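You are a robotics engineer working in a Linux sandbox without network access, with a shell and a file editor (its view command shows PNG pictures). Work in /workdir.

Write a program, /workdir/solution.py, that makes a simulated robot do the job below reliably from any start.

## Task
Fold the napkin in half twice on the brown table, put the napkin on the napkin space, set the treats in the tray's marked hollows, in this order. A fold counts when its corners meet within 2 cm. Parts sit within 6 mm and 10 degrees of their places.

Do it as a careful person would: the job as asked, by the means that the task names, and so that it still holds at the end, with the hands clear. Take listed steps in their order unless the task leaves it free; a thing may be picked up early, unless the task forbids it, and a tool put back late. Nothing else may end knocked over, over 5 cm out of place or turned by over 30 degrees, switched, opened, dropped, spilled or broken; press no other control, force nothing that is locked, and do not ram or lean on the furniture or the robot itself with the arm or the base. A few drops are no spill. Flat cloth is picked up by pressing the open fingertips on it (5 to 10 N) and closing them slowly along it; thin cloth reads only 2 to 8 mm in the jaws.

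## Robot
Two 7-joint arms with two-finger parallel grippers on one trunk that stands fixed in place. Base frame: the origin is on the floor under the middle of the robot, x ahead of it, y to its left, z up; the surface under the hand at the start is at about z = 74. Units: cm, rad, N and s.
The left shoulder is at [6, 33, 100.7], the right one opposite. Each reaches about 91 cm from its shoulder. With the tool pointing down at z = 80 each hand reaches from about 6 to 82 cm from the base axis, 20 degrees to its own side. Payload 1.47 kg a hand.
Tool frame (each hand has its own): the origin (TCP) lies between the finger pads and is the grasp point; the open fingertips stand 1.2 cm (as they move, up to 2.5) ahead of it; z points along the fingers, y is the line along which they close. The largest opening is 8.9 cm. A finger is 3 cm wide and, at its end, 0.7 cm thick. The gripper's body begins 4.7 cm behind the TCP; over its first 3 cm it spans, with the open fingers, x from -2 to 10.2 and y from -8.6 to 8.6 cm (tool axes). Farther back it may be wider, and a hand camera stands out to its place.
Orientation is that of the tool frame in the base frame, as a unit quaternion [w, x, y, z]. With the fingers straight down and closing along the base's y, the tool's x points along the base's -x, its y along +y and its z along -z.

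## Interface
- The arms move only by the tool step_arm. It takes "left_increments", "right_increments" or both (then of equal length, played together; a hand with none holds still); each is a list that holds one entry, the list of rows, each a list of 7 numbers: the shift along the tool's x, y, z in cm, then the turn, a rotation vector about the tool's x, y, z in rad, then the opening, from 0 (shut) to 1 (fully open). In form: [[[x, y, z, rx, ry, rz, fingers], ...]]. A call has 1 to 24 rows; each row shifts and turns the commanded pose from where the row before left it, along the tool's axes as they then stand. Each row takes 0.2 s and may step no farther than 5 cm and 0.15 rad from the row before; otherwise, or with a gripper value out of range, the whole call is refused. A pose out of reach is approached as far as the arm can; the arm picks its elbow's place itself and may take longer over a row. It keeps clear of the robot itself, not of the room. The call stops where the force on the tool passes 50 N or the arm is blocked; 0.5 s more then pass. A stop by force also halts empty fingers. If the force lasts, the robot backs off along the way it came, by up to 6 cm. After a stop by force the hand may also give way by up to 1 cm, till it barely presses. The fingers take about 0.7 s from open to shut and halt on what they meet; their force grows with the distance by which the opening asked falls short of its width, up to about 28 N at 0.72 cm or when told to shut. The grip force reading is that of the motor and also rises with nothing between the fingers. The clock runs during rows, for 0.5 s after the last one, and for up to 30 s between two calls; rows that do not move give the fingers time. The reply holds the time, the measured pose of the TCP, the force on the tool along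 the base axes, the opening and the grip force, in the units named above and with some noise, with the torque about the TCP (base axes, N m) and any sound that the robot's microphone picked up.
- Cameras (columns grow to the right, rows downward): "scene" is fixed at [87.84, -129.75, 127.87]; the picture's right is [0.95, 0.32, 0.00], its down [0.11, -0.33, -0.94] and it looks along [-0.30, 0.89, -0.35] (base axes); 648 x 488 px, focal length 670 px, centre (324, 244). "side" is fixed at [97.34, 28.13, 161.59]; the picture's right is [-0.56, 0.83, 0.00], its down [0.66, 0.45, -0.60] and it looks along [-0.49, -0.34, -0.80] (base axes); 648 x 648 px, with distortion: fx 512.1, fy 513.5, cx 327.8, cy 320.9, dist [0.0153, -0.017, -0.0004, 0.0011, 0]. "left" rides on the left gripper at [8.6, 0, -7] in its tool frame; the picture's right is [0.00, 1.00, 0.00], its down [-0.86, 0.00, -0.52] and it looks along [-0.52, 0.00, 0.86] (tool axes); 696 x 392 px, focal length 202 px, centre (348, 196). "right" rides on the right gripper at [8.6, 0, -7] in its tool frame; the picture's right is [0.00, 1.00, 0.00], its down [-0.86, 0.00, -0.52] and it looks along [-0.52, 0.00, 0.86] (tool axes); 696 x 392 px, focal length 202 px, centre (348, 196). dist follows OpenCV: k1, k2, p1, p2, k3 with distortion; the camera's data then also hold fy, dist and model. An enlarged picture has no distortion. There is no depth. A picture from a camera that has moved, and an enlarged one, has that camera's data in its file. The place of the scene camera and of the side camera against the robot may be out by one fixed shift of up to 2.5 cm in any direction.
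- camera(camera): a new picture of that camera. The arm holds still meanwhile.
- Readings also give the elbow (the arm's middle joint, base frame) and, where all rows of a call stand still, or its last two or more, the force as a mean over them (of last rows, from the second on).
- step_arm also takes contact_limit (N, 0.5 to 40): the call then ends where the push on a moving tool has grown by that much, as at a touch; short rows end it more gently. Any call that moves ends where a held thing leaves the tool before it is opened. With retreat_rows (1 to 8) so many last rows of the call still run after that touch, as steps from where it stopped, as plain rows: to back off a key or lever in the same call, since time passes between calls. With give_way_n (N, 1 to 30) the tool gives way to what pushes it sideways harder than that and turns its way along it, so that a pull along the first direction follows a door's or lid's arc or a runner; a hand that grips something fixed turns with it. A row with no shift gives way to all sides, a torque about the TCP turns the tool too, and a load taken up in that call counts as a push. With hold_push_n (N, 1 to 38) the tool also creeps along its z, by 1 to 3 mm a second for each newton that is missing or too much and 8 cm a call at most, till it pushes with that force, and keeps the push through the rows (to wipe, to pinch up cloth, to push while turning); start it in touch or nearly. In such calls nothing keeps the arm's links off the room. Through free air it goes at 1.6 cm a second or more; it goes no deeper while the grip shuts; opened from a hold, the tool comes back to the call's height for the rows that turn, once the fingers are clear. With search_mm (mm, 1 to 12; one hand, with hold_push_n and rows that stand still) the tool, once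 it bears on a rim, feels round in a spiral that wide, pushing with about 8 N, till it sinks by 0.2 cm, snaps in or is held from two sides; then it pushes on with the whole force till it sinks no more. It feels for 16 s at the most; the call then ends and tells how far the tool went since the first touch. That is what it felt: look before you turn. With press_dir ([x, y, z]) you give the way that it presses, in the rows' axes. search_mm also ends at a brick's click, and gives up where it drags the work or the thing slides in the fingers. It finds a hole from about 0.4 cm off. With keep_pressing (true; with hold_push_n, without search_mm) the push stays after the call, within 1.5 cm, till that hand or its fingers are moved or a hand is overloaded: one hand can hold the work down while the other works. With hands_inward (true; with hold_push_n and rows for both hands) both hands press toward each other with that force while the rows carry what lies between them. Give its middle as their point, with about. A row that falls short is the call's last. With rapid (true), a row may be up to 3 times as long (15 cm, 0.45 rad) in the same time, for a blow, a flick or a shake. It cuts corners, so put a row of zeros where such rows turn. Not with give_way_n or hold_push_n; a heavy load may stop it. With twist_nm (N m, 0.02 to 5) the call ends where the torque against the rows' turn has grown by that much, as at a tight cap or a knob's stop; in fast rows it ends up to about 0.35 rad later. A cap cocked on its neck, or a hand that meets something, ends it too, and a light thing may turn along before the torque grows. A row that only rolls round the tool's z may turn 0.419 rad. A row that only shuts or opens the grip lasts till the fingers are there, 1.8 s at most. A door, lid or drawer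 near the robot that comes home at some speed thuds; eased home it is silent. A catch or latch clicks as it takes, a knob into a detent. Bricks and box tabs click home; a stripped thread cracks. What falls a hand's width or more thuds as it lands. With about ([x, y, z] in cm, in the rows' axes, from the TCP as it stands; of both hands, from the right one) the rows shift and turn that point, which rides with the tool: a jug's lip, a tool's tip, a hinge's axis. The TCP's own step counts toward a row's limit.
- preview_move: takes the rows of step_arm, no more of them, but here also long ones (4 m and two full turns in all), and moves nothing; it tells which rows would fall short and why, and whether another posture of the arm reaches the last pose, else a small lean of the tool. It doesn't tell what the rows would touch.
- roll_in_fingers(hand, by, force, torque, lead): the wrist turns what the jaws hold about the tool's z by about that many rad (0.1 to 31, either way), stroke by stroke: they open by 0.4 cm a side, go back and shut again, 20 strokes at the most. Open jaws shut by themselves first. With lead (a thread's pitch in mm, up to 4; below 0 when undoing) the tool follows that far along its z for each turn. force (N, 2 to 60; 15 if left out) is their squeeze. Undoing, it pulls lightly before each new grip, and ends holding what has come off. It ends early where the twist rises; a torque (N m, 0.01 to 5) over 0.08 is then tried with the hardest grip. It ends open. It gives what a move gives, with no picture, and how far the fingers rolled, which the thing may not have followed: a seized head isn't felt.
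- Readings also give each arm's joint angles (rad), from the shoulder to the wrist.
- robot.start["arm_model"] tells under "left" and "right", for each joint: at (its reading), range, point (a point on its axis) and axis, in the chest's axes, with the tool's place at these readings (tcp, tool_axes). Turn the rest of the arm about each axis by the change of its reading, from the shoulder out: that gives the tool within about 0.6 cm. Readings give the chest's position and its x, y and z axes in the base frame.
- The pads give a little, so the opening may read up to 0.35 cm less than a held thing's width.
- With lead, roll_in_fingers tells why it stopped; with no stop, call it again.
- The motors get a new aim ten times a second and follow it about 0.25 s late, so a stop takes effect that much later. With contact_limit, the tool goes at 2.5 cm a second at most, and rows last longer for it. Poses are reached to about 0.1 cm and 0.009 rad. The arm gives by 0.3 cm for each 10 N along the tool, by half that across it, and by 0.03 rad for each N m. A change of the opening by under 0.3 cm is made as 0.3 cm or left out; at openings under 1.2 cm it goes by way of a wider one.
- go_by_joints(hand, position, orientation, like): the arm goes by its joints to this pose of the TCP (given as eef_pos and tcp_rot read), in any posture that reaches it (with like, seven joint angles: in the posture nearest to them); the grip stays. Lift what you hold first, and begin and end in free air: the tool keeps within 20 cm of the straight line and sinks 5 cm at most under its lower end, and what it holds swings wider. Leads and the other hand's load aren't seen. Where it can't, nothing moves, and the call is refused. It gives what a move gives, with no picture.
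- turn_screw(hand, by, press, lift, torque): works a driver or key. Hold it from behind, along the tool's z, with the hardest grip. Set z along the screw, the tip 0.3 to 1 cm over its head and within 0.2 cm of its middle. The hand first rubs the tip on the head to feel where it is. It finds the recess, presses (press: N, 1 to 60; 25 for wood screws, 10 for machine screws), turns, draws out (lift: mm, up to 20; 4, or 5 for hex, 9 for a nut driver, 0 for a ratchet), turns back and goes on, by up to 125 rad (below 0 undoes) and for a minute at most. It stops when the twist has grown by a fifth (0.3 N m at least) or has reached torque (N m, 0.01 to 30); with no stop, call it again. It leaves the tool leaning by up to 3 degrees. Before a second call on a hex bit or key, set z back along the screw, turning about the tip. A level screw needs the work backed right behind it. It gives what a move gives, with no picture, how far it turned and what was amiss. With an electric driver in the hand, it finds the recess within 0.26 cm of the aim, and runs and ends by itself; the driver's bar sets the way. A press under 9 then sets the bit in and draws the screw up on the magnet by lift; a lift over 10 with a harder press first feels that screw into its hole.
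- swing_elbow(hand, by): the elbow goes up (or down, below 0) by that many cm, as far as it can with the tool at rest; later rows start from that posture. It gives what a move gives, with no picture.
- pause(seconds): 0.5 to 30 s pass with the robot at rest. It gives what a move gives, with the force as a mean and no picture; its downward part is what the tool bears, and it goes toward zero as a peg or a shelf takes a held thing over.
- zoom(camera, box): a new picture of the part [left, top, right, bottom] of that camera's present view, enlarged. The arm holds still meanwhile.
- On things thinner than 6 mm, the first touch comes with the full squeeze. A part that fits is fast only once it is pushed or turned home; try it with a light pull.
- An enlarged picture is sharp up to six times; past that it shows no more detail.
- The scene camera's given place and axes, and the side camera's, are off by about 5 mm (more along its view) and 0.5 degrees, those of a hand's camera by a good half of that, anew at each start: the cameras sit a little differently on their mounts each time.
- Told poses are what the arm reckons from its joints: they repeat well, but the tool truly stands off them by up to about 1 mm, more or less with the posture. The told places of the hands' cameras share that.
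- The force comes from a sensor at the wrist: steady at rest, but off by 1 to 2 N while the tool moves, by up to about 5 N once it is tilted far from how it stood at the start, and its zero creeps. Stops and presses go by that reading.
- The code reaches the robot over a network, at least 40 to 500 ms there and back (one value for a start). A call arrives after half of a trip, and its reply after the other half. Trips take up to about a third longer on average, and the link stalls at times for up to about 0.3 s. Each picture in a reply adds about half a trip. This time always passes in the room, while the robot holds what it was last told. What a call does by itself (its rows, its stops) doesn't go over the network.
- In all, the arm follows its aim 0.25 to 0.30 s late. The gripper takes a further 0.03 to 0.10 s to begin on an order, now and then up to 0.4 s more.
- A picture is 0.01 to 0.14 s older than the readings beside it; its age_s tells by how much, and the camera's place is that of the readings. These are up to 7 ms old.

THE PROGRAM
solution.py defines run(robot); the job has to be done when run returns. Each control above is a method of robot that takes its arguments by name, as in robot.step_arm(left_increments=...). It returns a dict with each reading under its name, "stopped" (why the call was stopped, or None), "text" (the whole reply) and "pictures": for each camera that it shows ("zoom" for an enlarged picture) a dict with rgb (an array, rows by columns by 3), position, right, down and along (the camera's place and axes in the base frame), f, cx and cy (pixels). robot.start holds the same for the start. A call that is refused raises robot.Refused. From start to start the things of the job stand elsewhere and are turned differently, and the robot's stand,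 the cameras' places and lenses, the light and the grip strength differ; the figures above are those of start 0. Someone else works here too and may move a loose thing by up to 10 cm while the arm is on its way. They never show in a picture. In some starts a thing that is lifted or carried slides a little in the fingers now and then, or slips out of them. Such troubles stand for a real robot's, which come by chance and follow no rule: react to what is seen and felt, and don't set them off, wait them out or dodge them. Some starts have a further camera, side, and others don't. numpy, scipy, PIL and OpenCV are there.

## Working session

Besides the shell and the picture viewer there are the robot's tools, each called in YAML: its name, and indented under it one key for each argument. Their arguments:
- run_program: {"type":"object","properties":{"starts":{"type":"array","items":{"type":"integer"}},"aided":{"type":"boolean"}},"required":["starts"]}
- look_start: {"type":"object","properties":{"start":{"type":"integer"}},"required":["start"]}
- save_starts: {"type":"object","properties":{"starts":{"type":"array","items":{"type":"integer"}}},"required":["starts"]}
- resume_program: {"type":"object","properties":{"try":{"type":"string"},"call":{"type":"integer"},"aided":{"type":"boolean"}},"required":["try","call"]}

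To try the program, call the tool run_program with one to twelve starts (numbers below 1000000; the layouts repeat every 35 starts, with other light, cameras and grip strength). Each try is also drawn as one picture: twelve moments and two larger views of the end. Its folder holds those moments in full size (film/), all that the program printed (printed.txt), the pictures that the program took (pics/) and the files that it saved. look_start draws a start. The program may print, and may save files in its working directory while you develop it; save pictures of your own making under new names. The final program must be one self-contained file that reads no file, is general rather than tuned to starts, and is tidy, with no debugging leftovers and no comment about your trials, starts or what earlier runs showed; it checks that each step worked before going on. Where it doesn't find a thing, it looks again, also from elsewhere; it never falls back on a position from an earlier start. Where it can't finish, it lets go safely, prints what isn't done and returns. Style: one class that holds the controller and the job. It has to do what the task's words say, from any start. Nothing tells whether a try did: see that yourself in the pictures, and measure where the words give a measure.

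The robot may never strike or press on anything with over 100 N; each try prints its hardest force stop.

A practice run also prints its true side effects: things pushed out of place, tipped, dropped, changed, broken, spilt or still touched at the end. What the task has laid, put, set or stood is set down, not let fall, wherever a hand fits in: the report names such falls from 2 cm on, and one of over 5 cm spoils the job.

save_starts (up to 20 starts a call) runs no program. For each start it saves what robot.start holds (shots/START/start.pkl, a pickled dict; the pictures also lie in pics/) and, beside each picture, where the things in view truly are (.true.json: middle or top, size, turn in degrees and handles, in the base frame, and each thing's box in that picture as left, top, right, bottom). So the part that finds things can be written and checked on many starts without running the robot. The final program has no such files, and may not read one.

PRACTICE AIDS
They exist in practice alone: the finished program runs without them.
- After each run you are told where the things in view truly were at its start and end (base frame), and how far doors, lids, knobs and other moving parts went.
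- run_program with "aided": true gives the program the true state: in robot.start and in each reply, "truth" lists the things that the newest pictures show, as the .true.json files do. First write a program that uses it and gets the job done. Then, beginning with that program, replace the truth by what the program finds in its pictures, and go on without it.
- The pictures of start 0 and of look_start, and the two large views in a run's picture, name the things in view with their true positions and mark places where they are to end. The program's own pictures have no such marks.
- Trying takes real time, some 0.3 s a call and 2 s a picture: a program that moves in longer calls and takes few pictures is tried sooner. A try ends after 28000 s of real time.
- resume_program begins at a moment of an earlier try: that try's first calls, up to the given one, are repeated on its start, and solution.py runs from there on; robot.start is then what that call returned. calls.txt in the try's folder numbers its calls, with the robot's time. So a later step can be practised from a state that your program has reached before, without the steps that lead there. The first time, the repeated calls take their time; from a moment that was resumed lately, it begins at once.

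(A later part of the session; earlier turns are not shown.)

View /workdir/v/m.png

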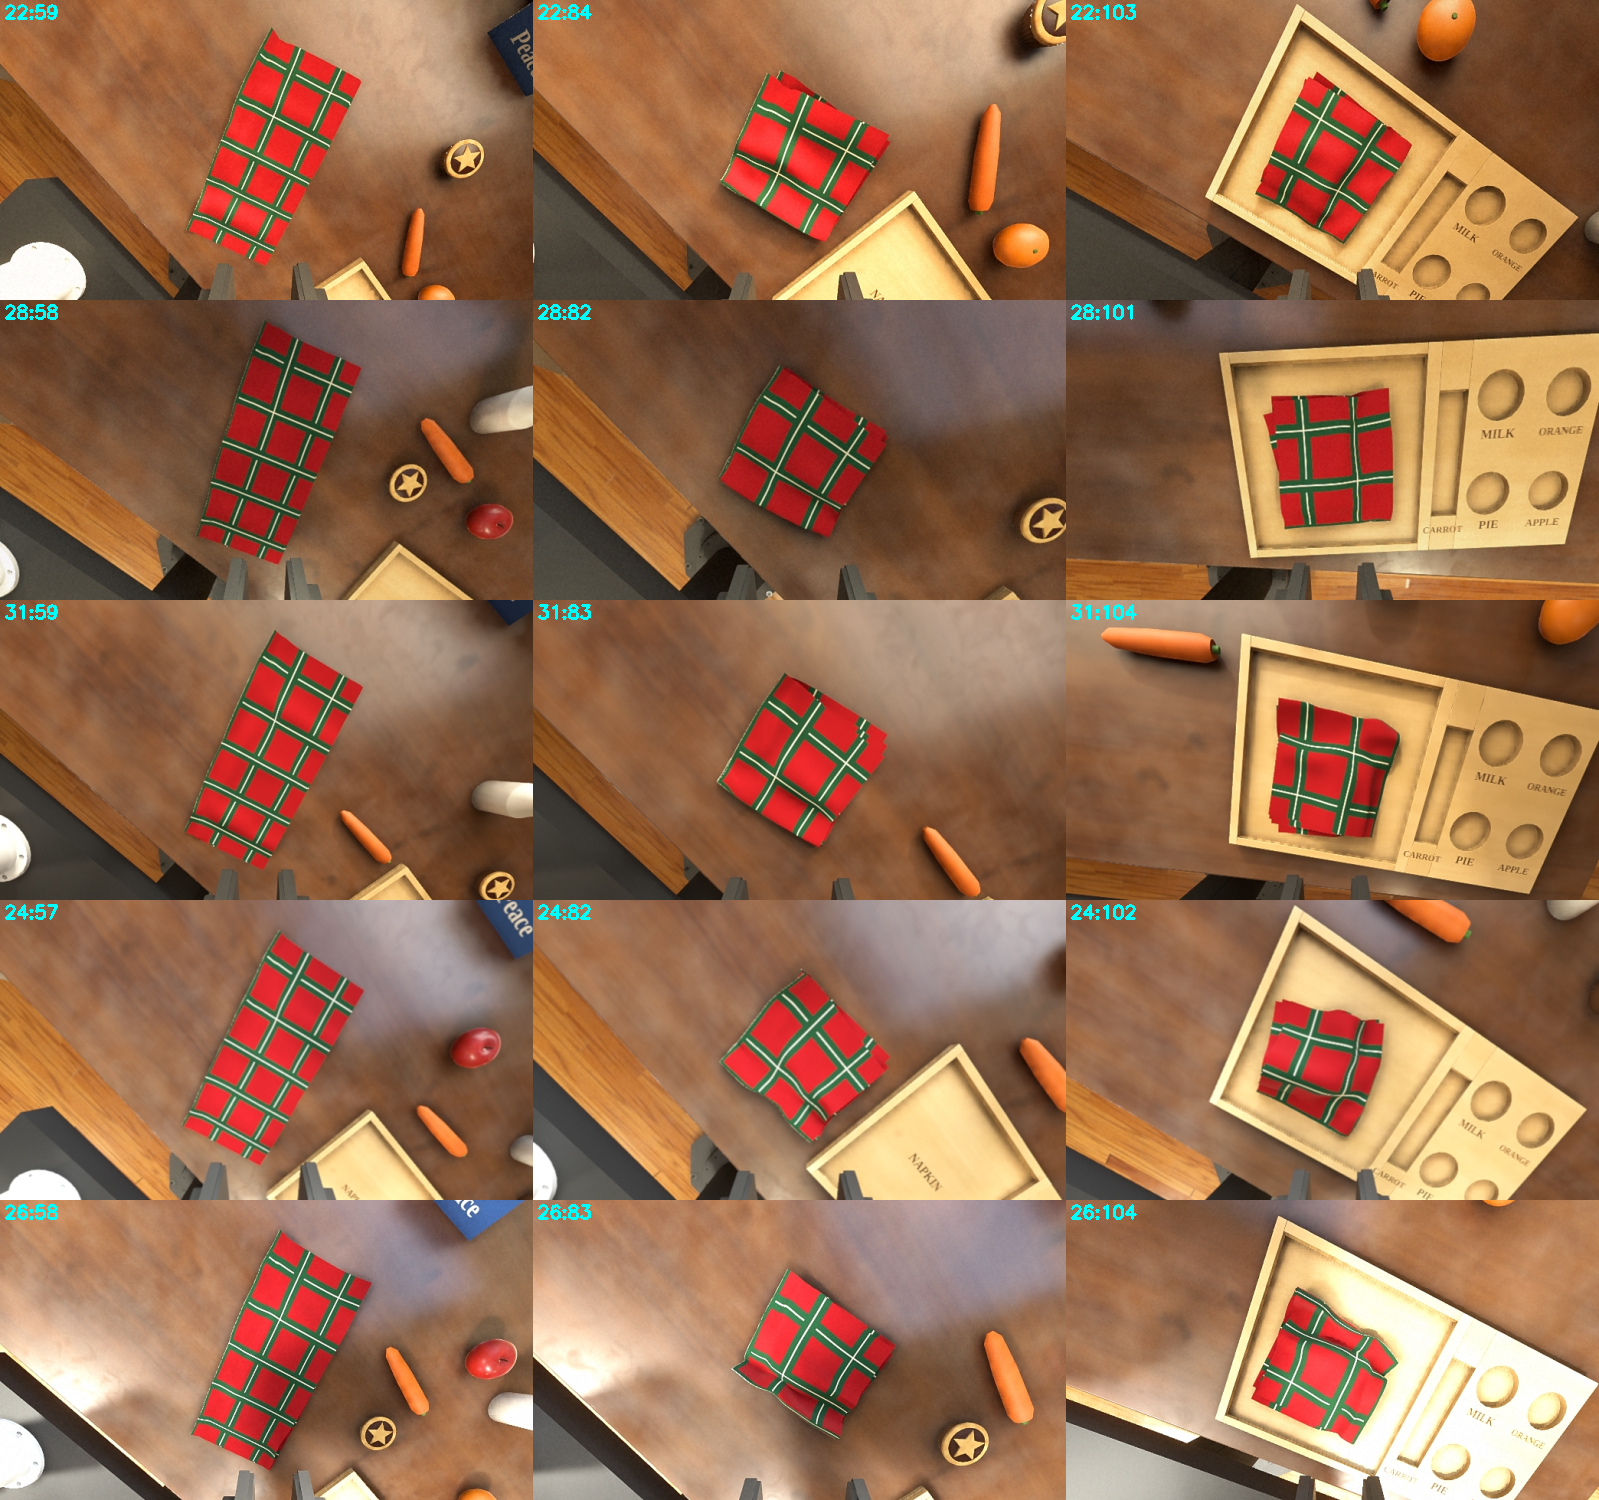

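```bash
cd /workdir && ls && wc -l src/*.py
```

```text
__pycache__
al.py
ana.py
build.py
cl.py
core.py
corr.py
counter.txt
data.py
dev.py
exp
kin.py
means.py
modes.py
mont.py
mounts.pkl
pics
prep.py
reg.py
runs
short.sh
shots
solution.py
src
stage.py
start0
stats.py
sub.py
t1.py
t10.py
t11.py
t12.py
t13.py
t14.py
t15.py
t2.py
t3.py
t4.py
t5.py
t6.py
t7.py
t8.py
t9.py
tab.py
tools_truth.py
tplan.py
tplan2.py
tv.py
v
views.py
  292 src/a_head.py
  131 src/b_motion.py
   68 src/c_camera.py
   58 src/d_napkin_vision.py
  123 src/e_thing_vision.py
   57 src/f_survey.py
  194 src/g_cloth.py
  310 src/h_treats.py
   32 src/i_job.py
 1265 total
```

```bash
cd /workdir && cat src/a_head.py src/b_motion.py src/c_camera.py
```

```text
"""Fold a napkin twice, lay it on its space in the tray, then set the treats in their hollows."""
import functools
import itertools
from collections import namedtuple

import cv2
import numpy as np
from scipy import ndimage, optimize
from scipy.spatial.transform import Rotation

HANDS = ('left', 'right')
UP = np.array([0., 0., 1.])
TABLE = 74.0
FULL_OPENING = 8.89
CAMERA_IN_TOOL = np.array([8.6, 0., -7.])
CLEAR_RAY = np.array([-0.24, 0., 0.97])  # middle of the view that the fingers leave free (tool axes)
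REST_POSTURE = np.array([0., 0., 0., 2., 0., 1., 0.])
EASY_REACH = 83  # from a shoulder along the table
HANDY = np.array([42., 12.])  # where both hands work with ease
MOUNT_ERROR = np.array([0.25, 0.25, 0.3, 0.005, 0.005, 0.005])  # usual shift and turn of a hand camera

NAPKIN, PITCH, BAND = 32.0, 6.4, 1.8  # side, and spacing and width of its green bands


class Failed(Exception):
    """A step could not be done."""


def heading(degrees):
    return np.array([np.cos(np.radians(degrees)), np.sin(np.radians(degrees)), 0.])


def bearing(v):
    return np.degrees(np.arctan2(v[1], v[0]))


def wrap(degrees, period=360.):
    return (degrees + period / 2) % period - period / 2


def tilt(direction):
    return np.degrees(np.arccos(np.clip(direction[2], -1, 1)))


def at(point, z):
    return np.array([point[0], point[1], z], float)


def apart(a, b):
    return np.hypot(a[0] - b[0], a[1] - b[1])


def turn(axis, degrees):
    return Rotation.from_rotvec(np.asarray(axis) * np.radians(degrees)).as_matrix()


def leaning(toward, degrees):
    """Rotation that tips the hand's body toward a bearing."""
    return turn(heading(toward + 90), degrees)


def pointing_down(camera_side):
    """Tool axes with the fingers straight down and the camera on the given bearing."""
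    return np.stack([heading(camera_side), heading(camera_side - 90), -UP], axis=1)


def lean_of(axes):
    """Degrees by which a hand's body leans away from its camera's side."""
    return np.degrees(np.arctan2(axes[2, 0], -axes[2, 2]))


def tip_ahead(opening):
    """How far the fingertips stand ahead of the TCP."""
    return np.interp(opening, [0, 3, 4.5, 6, 7, 8, 8.9], [2.5, 2.47, 2.36, 2.15, 1.9, 1.6, 1.2])


def redness(rgb):
    return (rgb[..., 0] - rgb[..., 1]) / (rgb[..., 0] + rgb[..., 1] + 20)


def plaid(along, across):
    """The napkin's redness at these distances from a crossing of its bands."""
    band = [np.clip(0.5 + 5 * (BAND / 2 - np.abs(wrap(d, PITCH))), 0, 1) for d in (along[:, None], across[None, :])]
    return (0.6 - np.maximum(*band)).astype(np.float32)


def best_match(image, template):
    """Correlation of the template's best fit and the (row, column) of its middle there."""
    scores = cv2.matchTemplate(np.nan_to_num(image, nan=0.15), template, cv2.TM_CCOEFF_NORMED)
    row, column = np.unravel_index(scores.argmax(), scores.shape)
    scores = np.pad(scores, 1, mode='reflect')
    lines = scores[row:row + 3, column + 1], scores[row + 1, column:column + 3]
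    fraction = [0.5 * (a - c) / min(a - 2 * b + c, -1e-6) for a, b, c in lines]
    return scores.max(), np.array([row, column]) + fraction + (np.array(template.shape) - 1) / 2


def place_of(places, index):
    return places[0, 0] + index[0] * (places[1, 0] - places[0, 0]) + index[1] * (places[0, 1] - places[0, 0])


def brightness(rgb):
    return np.log(rgb[..., 1] + rgb[..., 2] + 40)


def yellowness(rgb):
    return 1.5 * np.log(rgb[..., 0] + rgb[..., 1] + 40)


def warmth(rgb):
    return np.log(np.maximum(rgb[..., 0] - rgb[..., 2], 0) + 40)


def depth_of_colour(rgb):
    return 2 * np.log((rgb[..., 0] + 20) / (rgb[..., 1] + rgb[..., 2] + 40))


def ring(radius, sign=1, centre=(0, 0)):
    """Outline rows (x, y, nx, ny); the normals point inward for sign 1."""
    out = np.array([heading(a)[:2] for a in np.arange(0, 360, 10)])
    return np.c_[centre + radius * out, -sign * out]


def polygon(corners, sign=1):
    """Outline rows of a counter-clockwise polygon."""
    rows = []
    for a, b in zip(np.array(corners, float), np.roll(corners, -1, axis=0)):
        length = np.linalg.norm(b - a)
        normal = sign * np.array([a[1] - b[1], b[0] - a[0]]) / length
        count = int(np.ceil(length / 0.6))
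        rows += [np.r_[a + (b - a) * (n + 0.5) / count, normal] for n in range(count)]
    return np.array(rows)


def rectangle(length, width, sign=1, centre=(0, 0)):
    return polygon(np.array([(-1, -1), (1, -1), (1, 1), (-1, 1)]) * [length / 2, width / 2] + centre, sign)


def mirrored(side):
    """Outline rows of a shape that is the same on both sides of its axis."""
    return polygon([(x, -y) for x, y in side] + side[::-1])


def placed(local, centre, angle):
    """Points given along and to the left of a bearing, in the base frame."""
    local = np.asarray(local, float)
    return centre + local[..., :1] * heading(angle) + local[..., 1:2] * heading(angle + 90)


def outside(points, centre, angle, size):
    """How far points lie outside a rectangle; below zero within it."""
    local = (points - centre) @ np.c_[heading(angle), heading(angle + 90)]
    return (np.abs(local) - np.divide(size, 2)).max(-1)


# How the hands hold a crease. half: half their spacing; splay: how far each leans outward
# back_to_back: whether their cameras face away from each other; skew: how far the jaws are turned off the crease
# length: cloth that hangs from the fingertips; tilt: their lean as it touches down
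# drag, tail: how far it is drawn along while and after it is lowered
Hold = namedtuple('Hold', 'half splay back_to_back skew length tilt drag tail', defaults=[0] * 5)
CARRYING = Hold(0, {'right': 0}, True)
SCOOP_LEAN, SCOOP_ASIDE = 40, 0.7

# size, result: the napkin before and after; offsets: of each pinch from its even place; marks: the crossings by them
# opening, rate: from where and by how much a row the jaws close; least: what they read with all layers in them
# direction, lean: how it is best laid down; behind: where its middle then lies from the fingertips
# quarter: the turn from there to its new bearing
Fold = namedtuple('Fold', 'hold size result offsets marks opening rate least direction lean behind quarter')
OPEN, STRIP, SQUARE = (NAPKIN, NAPKIN), (NAPKIN, NAPKIN / 2), (NAPKIN / 2, NAPKIN / 2)
FIRST_FOLD = Fold(Hold(14.0, {'left': 0, 'right': 0}, False, skew=-5.5, length=13.7, tilt=15, drag=2.0, tail=0.7),
                  OPEN, STRIP, offsets={'left': (-0.08, 0), 'right': (-0.17, 0)}, marks={'left': -12.8, 'right': 12.8},
                  opening=4.6, rate=0.575, least=0.08, direction=110, lean=35, behind=5.3, quarter=90)
SECOND_FOLD = Fold(Hold(5.7, {'left': 12, 'right': 12}, True, skew=0, length=11.55, tilt=25, drag=3.5, tail=3.0),
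                   STRIP, SQUARE, offsets={'left': (-0.66, 0.3), 'right': (-0.66, -0.6)}, marks={'left': -1.6, 'right': 4.8},
                   opening=FULL_OPENING, rate=0.278, least=0.18, direction=200, lean=0, behind=2.9, quarter=0)


def on_crease(hold, middle, toward, lean=0., opening=None):
    """Waypoint with the shut fingertips on a crease that is to be laid down toward a bearing."""
    waypoint = {}
    for hand, splay in hold.splay.items():
        side = toward + (90 if hand == 'right' else -90)
        axes = leaning(toward, lean) @ leaning(side, splay) @ pointing_down(hold.skew + (side if hold.back_to_back else toward - 90))
        tip = middle + hold.half * heading(side) + 1.5 * np.sin(np.radians(splay)) * UP
        waypoint[hand] = tip - tip_ahead(0) * axes[:, 2], axes, opening
    return waypoint


def laying(hold, start, toward, end, direction, lean):
    """Two lists of (fingertips, bearing, lean): cloth is lifted at start and carried hanging, then laid flat up to end."""
    forward, run = heading(direction), hold.length + hold.drag
    touch = end - (run + hold.tail) * forward
    hanging = touch - 1.5 * forward + (hold.length + 2) * UP
    carried = [(at(start + share * (hanging - start), hanging[2]), toward + share * (direction - toward),
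                hold.tilt * share ** 2) for share in np.linspace(0, 1, 9)] + [(hanging, direction, hold.tilt)]
    sinking = [(touch + run * (1 - (1 - share) ** 1.4) * forward + np.interp(share, (0, 1), (hold.length - 0.3, 1.5)) * UP,
                direction, np.interp(share, (0.3, 0.9), (hold.tilt, lean))) for share in np.linspace(0, 1, 9)]
    return carried, sinking + [(end + z * UP, direction, lean) for z in (1.5, 1 + lean / 150)]


def leaving(tip, toward, lean):
    """(fingertips, bearing, lean, opening) by which a crease that has been laid down is let go."""
    steps = [(tip, toward, lean, opening) for opening in np.interp(range(4), (0, 2), (1.3, 4 - lean / 16))]
    return steps + [(tip + ahead * heading(toward) + rise * UP, toward, lean * (rise < 5), None)
                    for ahead, rise in ((2, 1.8), (2 + lean / 25, 3.7), (3 + lean / 25, 12))]


def scooping(hold, middle, toward, ahead, opening, rise=0.):
    """Waypoint with the lower fingertip just off the table, this far from the napkin's middle toward its crease."""
    axes = on_crease(hold, middle, toward, SCOOP_LEAN)['right'][1]
    lower = leaning(toward, SCOOP_LEAN) @ heading(toward)
    lip = at(middle + ahead * heading(toward), TABLE + 0.08 - 0.7 * lower[2] + rise)
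    return {'right': (lip - lower * opening / 2 - axes[:, 2] * tip_ahead(opening), axes, opening)}


def ferrying(start, toward, end, direction, lean, late, height=0.):
    """Three lists of (fingertips, bearing, lean): scooped cloth is lifted, carried hanging and drawn over a rim to end.

    It sinks late where the table may end just before the rim, so that it does not dip past that edge.
    """
    rising = [(at(start + ahead * heading(toward), TABLE + z), toward, SCOOP_LEAN)
              for ahead, z in ((0.3, 1.5), (0.3, 4), (-0.5, 7), (-2, 10), (-4, 12.5), (-4.5, 15))]
    sinking = [(at(end - short * heading(direction), TABLE + z + late * np.interp(short, (7, 16, 19, 22), (0, 2, 2, 0))),
                direction, np.interp(short, (5, 13), (lean, SCOOP_LEAN)))
               for short, z in ((22, 15), (20.5, 13), (18.5, 11), (16, 8.7), (13, 6.5), (10, 5), (7, 4), (4, 3.1),
                                (2, 2.6), (0, 2.3), (0, 2))]
    first, last = rising[-1][0], sinking[0][0]
    hanging = [(at(first + share * (last - first), max(height, last[2])), toward + share * (direction - toward), SCOOP_LEAN)
               for share in np.linspace(0, 1, 7)]
    return rising, hanging, sinking


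# outline, level: what is seen from above and how high it lies; bulge: how round it is there; turns: bearings to try
# tint: green's share between blue and red; squeeze: opening asked of the jaws; grip: height of the fingertips
Treat = namedtuple('Treat', 'outline level bulge turns features least tint width squeeze height grip hollow')
CARROT = mirrored([(-5.8, 0.9), (-4.6, 1.26), (1.2, 1.15), (4.95, 0.85), (5.9, 0.28)])
BOTTLE = mirrored([(-5.35, 2.4), (1.0, 2.4), (3.3, 1.5), (4.4, 1.5)])
FALLEN = 'fallen milk'
PIE = np.r_[ring(2.13, -1), polygon([heading(36 * n)[:2] * (0.95 if n % 2 else 2.0) for n in range(10)])]
TREATS = {
    'carrot': Treat(CARROT, 1.1, 1.1, range(0, 360, 6), [warmth], 0.78, (0.2, 0.6), 2.3, 1.5, 2.5, 0.2, (4.43, 0.)),
    'pie': Treat(PIE, 2.7, 0, range(0, 72, 9), [brightness], 0.45, None, 5.4, 4.9, 2.9, 1.25, (9.62, -4.5)),
    'apple': Treat(ring(2.65), 2.6, 2.8, [0], [redness, depth_of_colour], 0.5, (-0.6, 0.18), 5.5, 4.0, 4.8, 1.3, (17.03, -4.5)),
    'orange': Treat(ring(2.8), 2.2, 2.2, [0], [warmth, depth_of_colour, yellowness], 0.55, (0.2, 0.8), 5.5, 3.8, 4.4, 1.25, (17.03, 6.2)),
    'milk': Treat(ring(1.62), 10.2, 0, [0], [redness, depth_of_colour], 0.6, (-0.6, 0.18), 4.8, 4.0, 10.4, 4.0, (9.62, 6.2)),
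    FALLEN: Treat(BOTTLE, 2.4, 2.0, range(0, 360, 6), [brightness], 0.7, None, 4.8, 4.0, 4.8, 0.4, (9.62, 6.2)),
}
WANTED, LONG = [name for name in TREATS if name != FALLEN], ('carrot', FALLEN)
STEMS = {'apple': 2.5, 'orange': 2.2}  # how far the dark stalk or calyx lies from the fruit's middle
ASKEW = 12  # degrees by which a stem may seem to lean
DIRECTIONS = np.array([turn(UP, 137.508 * n) @ [np.sqrt(1 - z * z), 0, z] for n, z in enumerate(np.linspace(1, -1, 3000))])
TRAY_TOP, TRAY_FLOOR, TRAY_SIZE = TABLE + 1.8, TABLE + 0.8, (41.3, 23.0)
NAPKIN_SPACE, SPACE_SIDE = (-9.15, 0.), 20.85
TRAY_FRAME = np.r_[rectangle(*TRAY_SIZE), rectangle(SPACE_SIDE, SPACE_SIDE, -1, NAPKIN_SPACE),
                   rectangle(3.2, 14, -1, TREATS['carrot'].hollow)]
HOLLOWS = {name: ring(radius, -1, TREATS[name].hollow)
           for name, radius in (('pie', 2.6), ('apple', 2.4), ('orange', 2.4), ('milk', 2.55))}


def in_hand_boxes(opening):
    """The room that a hand takes, as (lowest, highest) corners in the tool's axes."""
    return np.array([((-1.5, -opening / 2 - 1.0, -1), (1.5, opening / 2 + 1.0, 2.5)),
                     ((-2, -opening / 2 - 2.5, -4), (2, opening / 2 + 2.5, -1)),
                     ((-2, -8.6, -11), (2, 8.6, -4)),
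                     ((2, -3, -13), (10.5, 3, -4.7)),
                     ((-4.5, -6.5, -26), (4.5, 6.5, -7.7))])


def surface(name, centre, angle):
    """Points on the sides and top of a treat whose outline lies at this place."""
    treat = TREATS[name]
    shape = treat.outline if name in LONG else ring(treat.width / 2)
    sections = [(1, treat.level), (0.6, treat.height)]
    if name == 'milk':
        sections = [(1, 2), (1, 4), (1, 6), (0.8, 8), (0.7, treat.height)]
    return np.concatenate([placed(size * shape[::2, :2], centre + (z - treat.level) * UP, angle)
                           for size, z in sections])


def holding(name, centre, floor, side, lean, roll=0.):
    """Pose of the hand round a treat that stands on a floor, with the camera on the given side."""
    treat = TREATS[name]
    axes = turn(heading(side), roll) @ leaning(side + 180, lean) @ pointing_down(side)
    lowest = np.abs(axes[2]) @ [1.3, treat.width / 2 + 0.5, tip_ahead(treat.width)]
    contact = at(centre, floor + min(treat.level, treat.grip + 1.5))
    return contact + axes[:, 2] * (floor + treat.grip + lowest - contact[2]) / axes[2, 2], axes


def clearance(position, axes, opening, obstacles):
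    local = ((obstacles - position) @ axes)[:, None]
    low, high = in_hand_boxes(opening).transpose(1, 0, 2)
    return np.linalg.norm(np.maximum(np.maximum(low - local, local - high), 0), axis=2).min(initial=99)


class TreatTrayJob:
    def __init__(self, robot):
        self.robot = robot
        self.now = robot.start
        self.chest = np.array(robot.start['chest position'], float)
        self.opening = {h: min(FULL_OPENING, robot.start[h + '_grip_width']) for h in HANDS}
        self.mount = {h: np.zeros(6) for h in HANDS}
        self.tray = None  # middle, bearing
        self.napkin = None  # middle, bearing, size; its creases lie ahead and to the right
        self.bounds = None  # lowest and highest corner of the area that is known to be table
        self.treats, self.seated = {}, set()

    # ---------------------------------------------------------------- arms

    def call(self, control, **arguments):
        reply = getattr(self.robot, control)(**arguments)
        if 'left_eef_pos' in reply:
            self.now = reply
        return reply

    def pose(self, hand):
        w, x, y, z = self.now[hand + '_tcp_rot']
        return np.array(self.now[hand + '_eef_pos'], float), Rotation.from_quat([x, y, z, w]).as_matrix()

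    def width(self, hand):
        return self.now[hand + '_grip_width']

    def shoulder(self, hand):
        return self.chest + self.robot.start['arm_model'][hand]['point'][0]

    def outward(self, hand, point):
        return bearing(point - self.shoulder(hand))

    def spare_reach(self, hand, position, axes):
        """Length left in the arm at this pose, below zero when it is out of reach."""
        span = position - 24.7 * axes[:, 2] - self.shoulder(hand)
        along = span @ axes[:, 2]
        return 64.9 - np.hypot(along, np.sqrt(span @ span - along ** 2) - 7.6)

    def strain(self, hand, position, axes):
        """By how much a pose is too far from the shoulder, or too near to it or to the rest of the robot."""
        wrist, spare = position - 24.7 * axes[:, 2], self.spare_reach(hand, position, axes)
        other = apart(wrist, self.shoulder(HANDS[hand == 'left']))
        return max(1 - spare, (spare - 42) / 2, (22 - other) / 4,
                   (self.chest[0] + 17 - wrist[0]) / 4 * (abs(wrist[1]) < 33), 0)

    def posture(self, hand, position, axes):
        """Joint angles for a pose, with the elbow up and the wrist far from its limits."""
        model = self.robot.start['arm_model'][hand]
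        points, directions = np.array(model['point']) + self.chest, np.array(model['axis'], float)
        low, high = np.array(model['range']).T
        angles = REST_POSTURE.copy()
        for step in range(80):
            rotation, shift, joints = np.eye(3), np.zeros(3), []
            for point, axis, change in zip(points, directions, angles - model['at']):
                joints.append((rotation @ point + shift, rotation @ axis))
                local = turn(axis, np.degrees(change))
                shift, rotation = shift + rotation @ (point - local @ point), rotation @ local
            tcp = rotation @ (self.chest + model['tcp']) + shift
            twist = Rotation.from_matrix(axes @ np.array(model['tool_axes']) @ rotation.T).as_rotvec()
            error = np.r_[(position - tcp) / 30, twist]
            if step >= 40 and np.linalg.norm(error) < 2e-3:
                break
            jacobian = np.array([np.r_[np.cross(a, tcp - p) / 30, a] for p, a in joints]).T
            inverse = jacobian.T @ np.linalg.inv(jacobian @ jacobian.T + 1e-3 * np.eye(6))
            change = inverse @ error
            if step < 40:
                change += 0.3 * (np.eye(7) - inverse @ jacobian) @ (REST_POSTURE - angles)
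            angles = np.clip(angles + change / max(1, np.abs(change).max() / 0.4), low + 0.08, high - 0.08)
        return angles

    def follow(self, waypoints, step=4.0, **options):
        """Move through waypoints {hand: (position, axes, opening or None)}; True if the last was reached."""
        last = {h: self.pose(h) for h in waypoints[0]}
        rows = {h: [] for h in last}
        for waypoint in waypoints:
            twists = {h: Rotation.from_matrix(last[h][1].T @ waypoint[h][1]).as_rotvec() for h in last}
            count = int(np.ceil(max(max(np.linalg.norm(waypoint[h][0] - last[h][0]) / step,
                                        np.linalg.norm(twists[h]) / 0.14, 0.5) for h in last)))
            for hand, (position, axes, opening) in waypoint.items():
                if opening is not None:
                    self.opening[hand] = opening
                shift, frame = (position - last[hand][0]) / count, last[hand][1]
                for _ in range(count):
                    row = np.r_[frame.T @ shift, twists[hand] / count, self.opening[hand] / FULL_OPENING]
                    rows[hand].append(row.tolist())
                    frame = frame @ Rotation.from_rotvec(twists[hand] / count).as_matrix()
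                last[hand] = position, axes
        for first in range(0, len(rows[hand]), 24):
            increments = {h + '_increments': [rows[h][first:first + 24]] for h in rows}
            if self.call('step_arm', **increments, **options)['stopped']:
                return False
        return all(self.is_at(h, *last[h]) for h in last)

    def is_at(self, hand, position, axes):
        here, frame = self.pose(hand)
        return np.linalg.norm(here - position) < 0.6 and Rotation.from_matrix(frame.T @ axes).magnitude() < 0.05

    def move(self, hand, position, axes=None, opening=None, **options):
        axes = self.pose(hand)[1] if axes is None else axes
        return self.follow([{hand: (position, axes, opening)}], **options)

    def set_opening(self, hand, openings):
        position, axes = self.pose(hand)
        self.follow([{hand: (position, axes, opening)} for opening in openings])

    def aloft(self, hand, position, axes):
        """A place above all things on the table, over this one or as near to that as the arm reaches."""
        high = at(position, max(position[2], TABLE + 20))
        return high - 1.2 * max(0, 1 - self.spare_reach(hand, high, axes)) * heading(self.outward(hand, high))

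    def travel(self, hand, position, axes, opening=None):
        """Bring an empty hand to a pose in free air, in a good posture."""
        if self.pose(hand)[0][2] < TABLE + 19:
            self.move(hand, self.aloft(hand, *self.pose(hand)))
        high = self.aloft(hand, position, axes)
        x, y, z, w = Rotation.from_matrix(axes).as_quat().tolist()
        try:
            self.call('go_by_joints', hand=hand, position=high.tolist(), orientation=[w, x, y, z],
                      like=self.posture(hand, high, axes).tolist())
        except self.robot.Refused:
            self.move(hand, high, axes)
        if opening is None and self.is_at(hand, position, axes):
            return True
        return self.follow([{hand: (high, axes, opening)}, {hand: (position, axes, None)}])

    def park(self, hand):
        side = 1 if hand == 'left' else -1
        self.travel(hand, self.shoulder(hand) + [36, 14 * side, 10], pointing_down(20 * side), FULL_OPENING)

    # ------------------------------------------------------------- cameras

    def projection(self, picture, mount=None):
        """3 x 4 camera matrix of a hand's picture, with the camera's mounting error taken out."""
        mount = self.mount[picture['hand']] if mount is None else mount
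        told = np.array([picture['right'], picture['down'], picture['along']])
        axes = Rotation.from_rotvec(mount[3:]).as_matrix() @ told
        lens = np.array([[picture['f'], 0, picture['cx'] - 0.5], [0, picture['f'], picture['cy'] - 0.5], [0, 0, 1]])
        return lens @ np.c_[axes, -axes @ (picture['position'] + told.T @ mount[:3])]

    def pixels(self, picture, points, mount=None):
        matrix = self.projection(picture, mount)
        seen = np.asarray(points) @ matrix[:, :3].T + matrix[:, 3]
        return seen[..., :2] / seen[..., 2:]

    def on_plane(self, picture, pixels, z):
        matrix = self.projection(picture)
        inverse = np.linalg.inv(matrix[:, :3])
        eye = -inverse @ matrix[:, 3]
        pixels = np.asarray(pixels, float)
        rays = np.concatenate([pixels, np.ones_like(pixels[..., :1])], axis=-1) @ inverse.T
        return eye + rays * (z - eye[2]) / rays[..., 2:]

    def shoot(self, hand, target, radius):
        """Enlarged picture of a ball of this radius round the target, from where the hand is."""
        position, axes = self.pose(hand)
        corners = target + radius * np.array([heading(a) for a in range(0, 360, 30)])
        x, y, z = ((corners - position) @ axes - CAMERA_IN_TOOL).T
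        depth = np.maximum(0.856 * z - 0.517 * x, 1)
        lens = self.robot.start['pictures'][hand]
        size = np.array(lens['rgb'].shape[1::-1])
        seen = lens['f'] * np.c_[y, -0.856 * x - 0.517 * z] / depth[:, None] + [lens['cx'], lens['cy']]
        low, high = np.clip(seen.min(0), 0, size), np.clip(seen.max(0), 0, size)
        extent = size * np.clip(np.max((high - low) / size), 1 / 6, 1)
        low = np.clip((low + high - extent) / 2, 0, size - extent)
        reply = self.call('zoom', camera=hand, box=np.r_[low, low + extent].round().astype(int).tolist())
        return dict(reply['pictures']['zoom'], hand=hand)

    def viewpoint(self, hand, target, distance, swing=0., slant=0.):
        """Pose from which the camera sees the target; swing turns the hand, slant leans it aside and out of glare."""
        out = self.outward(hand, target)
        overhead = leaning(out + 90, slant) @ leaning(out + swing + 180, 14) @ pointing_down(out + swing)
        for lean in range(0, 50, 4):
            axes = leaning(out + 180, lean) @ overhead
            position = target - axes @ (distance * CLEAR_RAY + CAMERA_IN_TOOL)
            if self.spare_reach(hand, position, axes) > 2:
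                break
        return position, axes

    def look(self, hand, target, radius, distance, swing=0., slant=0.):
        self.travel(hand, *self.viewpoint(hand, target, distance, swing, slant))
        return self.shoot(hand, target, radius)

    def sample(self, picture, points, blur=0.):
        """Colours at a 2-D array of places, smoothed over about blur cm; NaN outside the picture."""
        image = picture['rgb'].astype(np.float32)
        sigma = blur * picture['f'] / np.linalg.norm(points.reshape(-1, 3).mean(0) - picture['position'])
        if sigma > 0.3:
            image = cv2.GaussianBlur(image, (0, 0), sigma)
        return cv2.remap(image, self.pixels(picture, points).astype(np.float32), None, cv2.INTER_LINEAR,
                         borderValue=(np.nan,) * 3)

    def top_view(self, picture, centre, angle, half, scale):
        """The picture laid flat on the centre's level: rows run along the bearing, columns to its left."""
        along, across = (np.arange(-round(h * scale), round(h * scale) + 1) / scale for h in half)
        places = centre + along[:, None, None] * heading(angle) + across[None, :, None] * heading(angle + 90)
        return self.sample(picture, places, 0.4 / scale), places
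```

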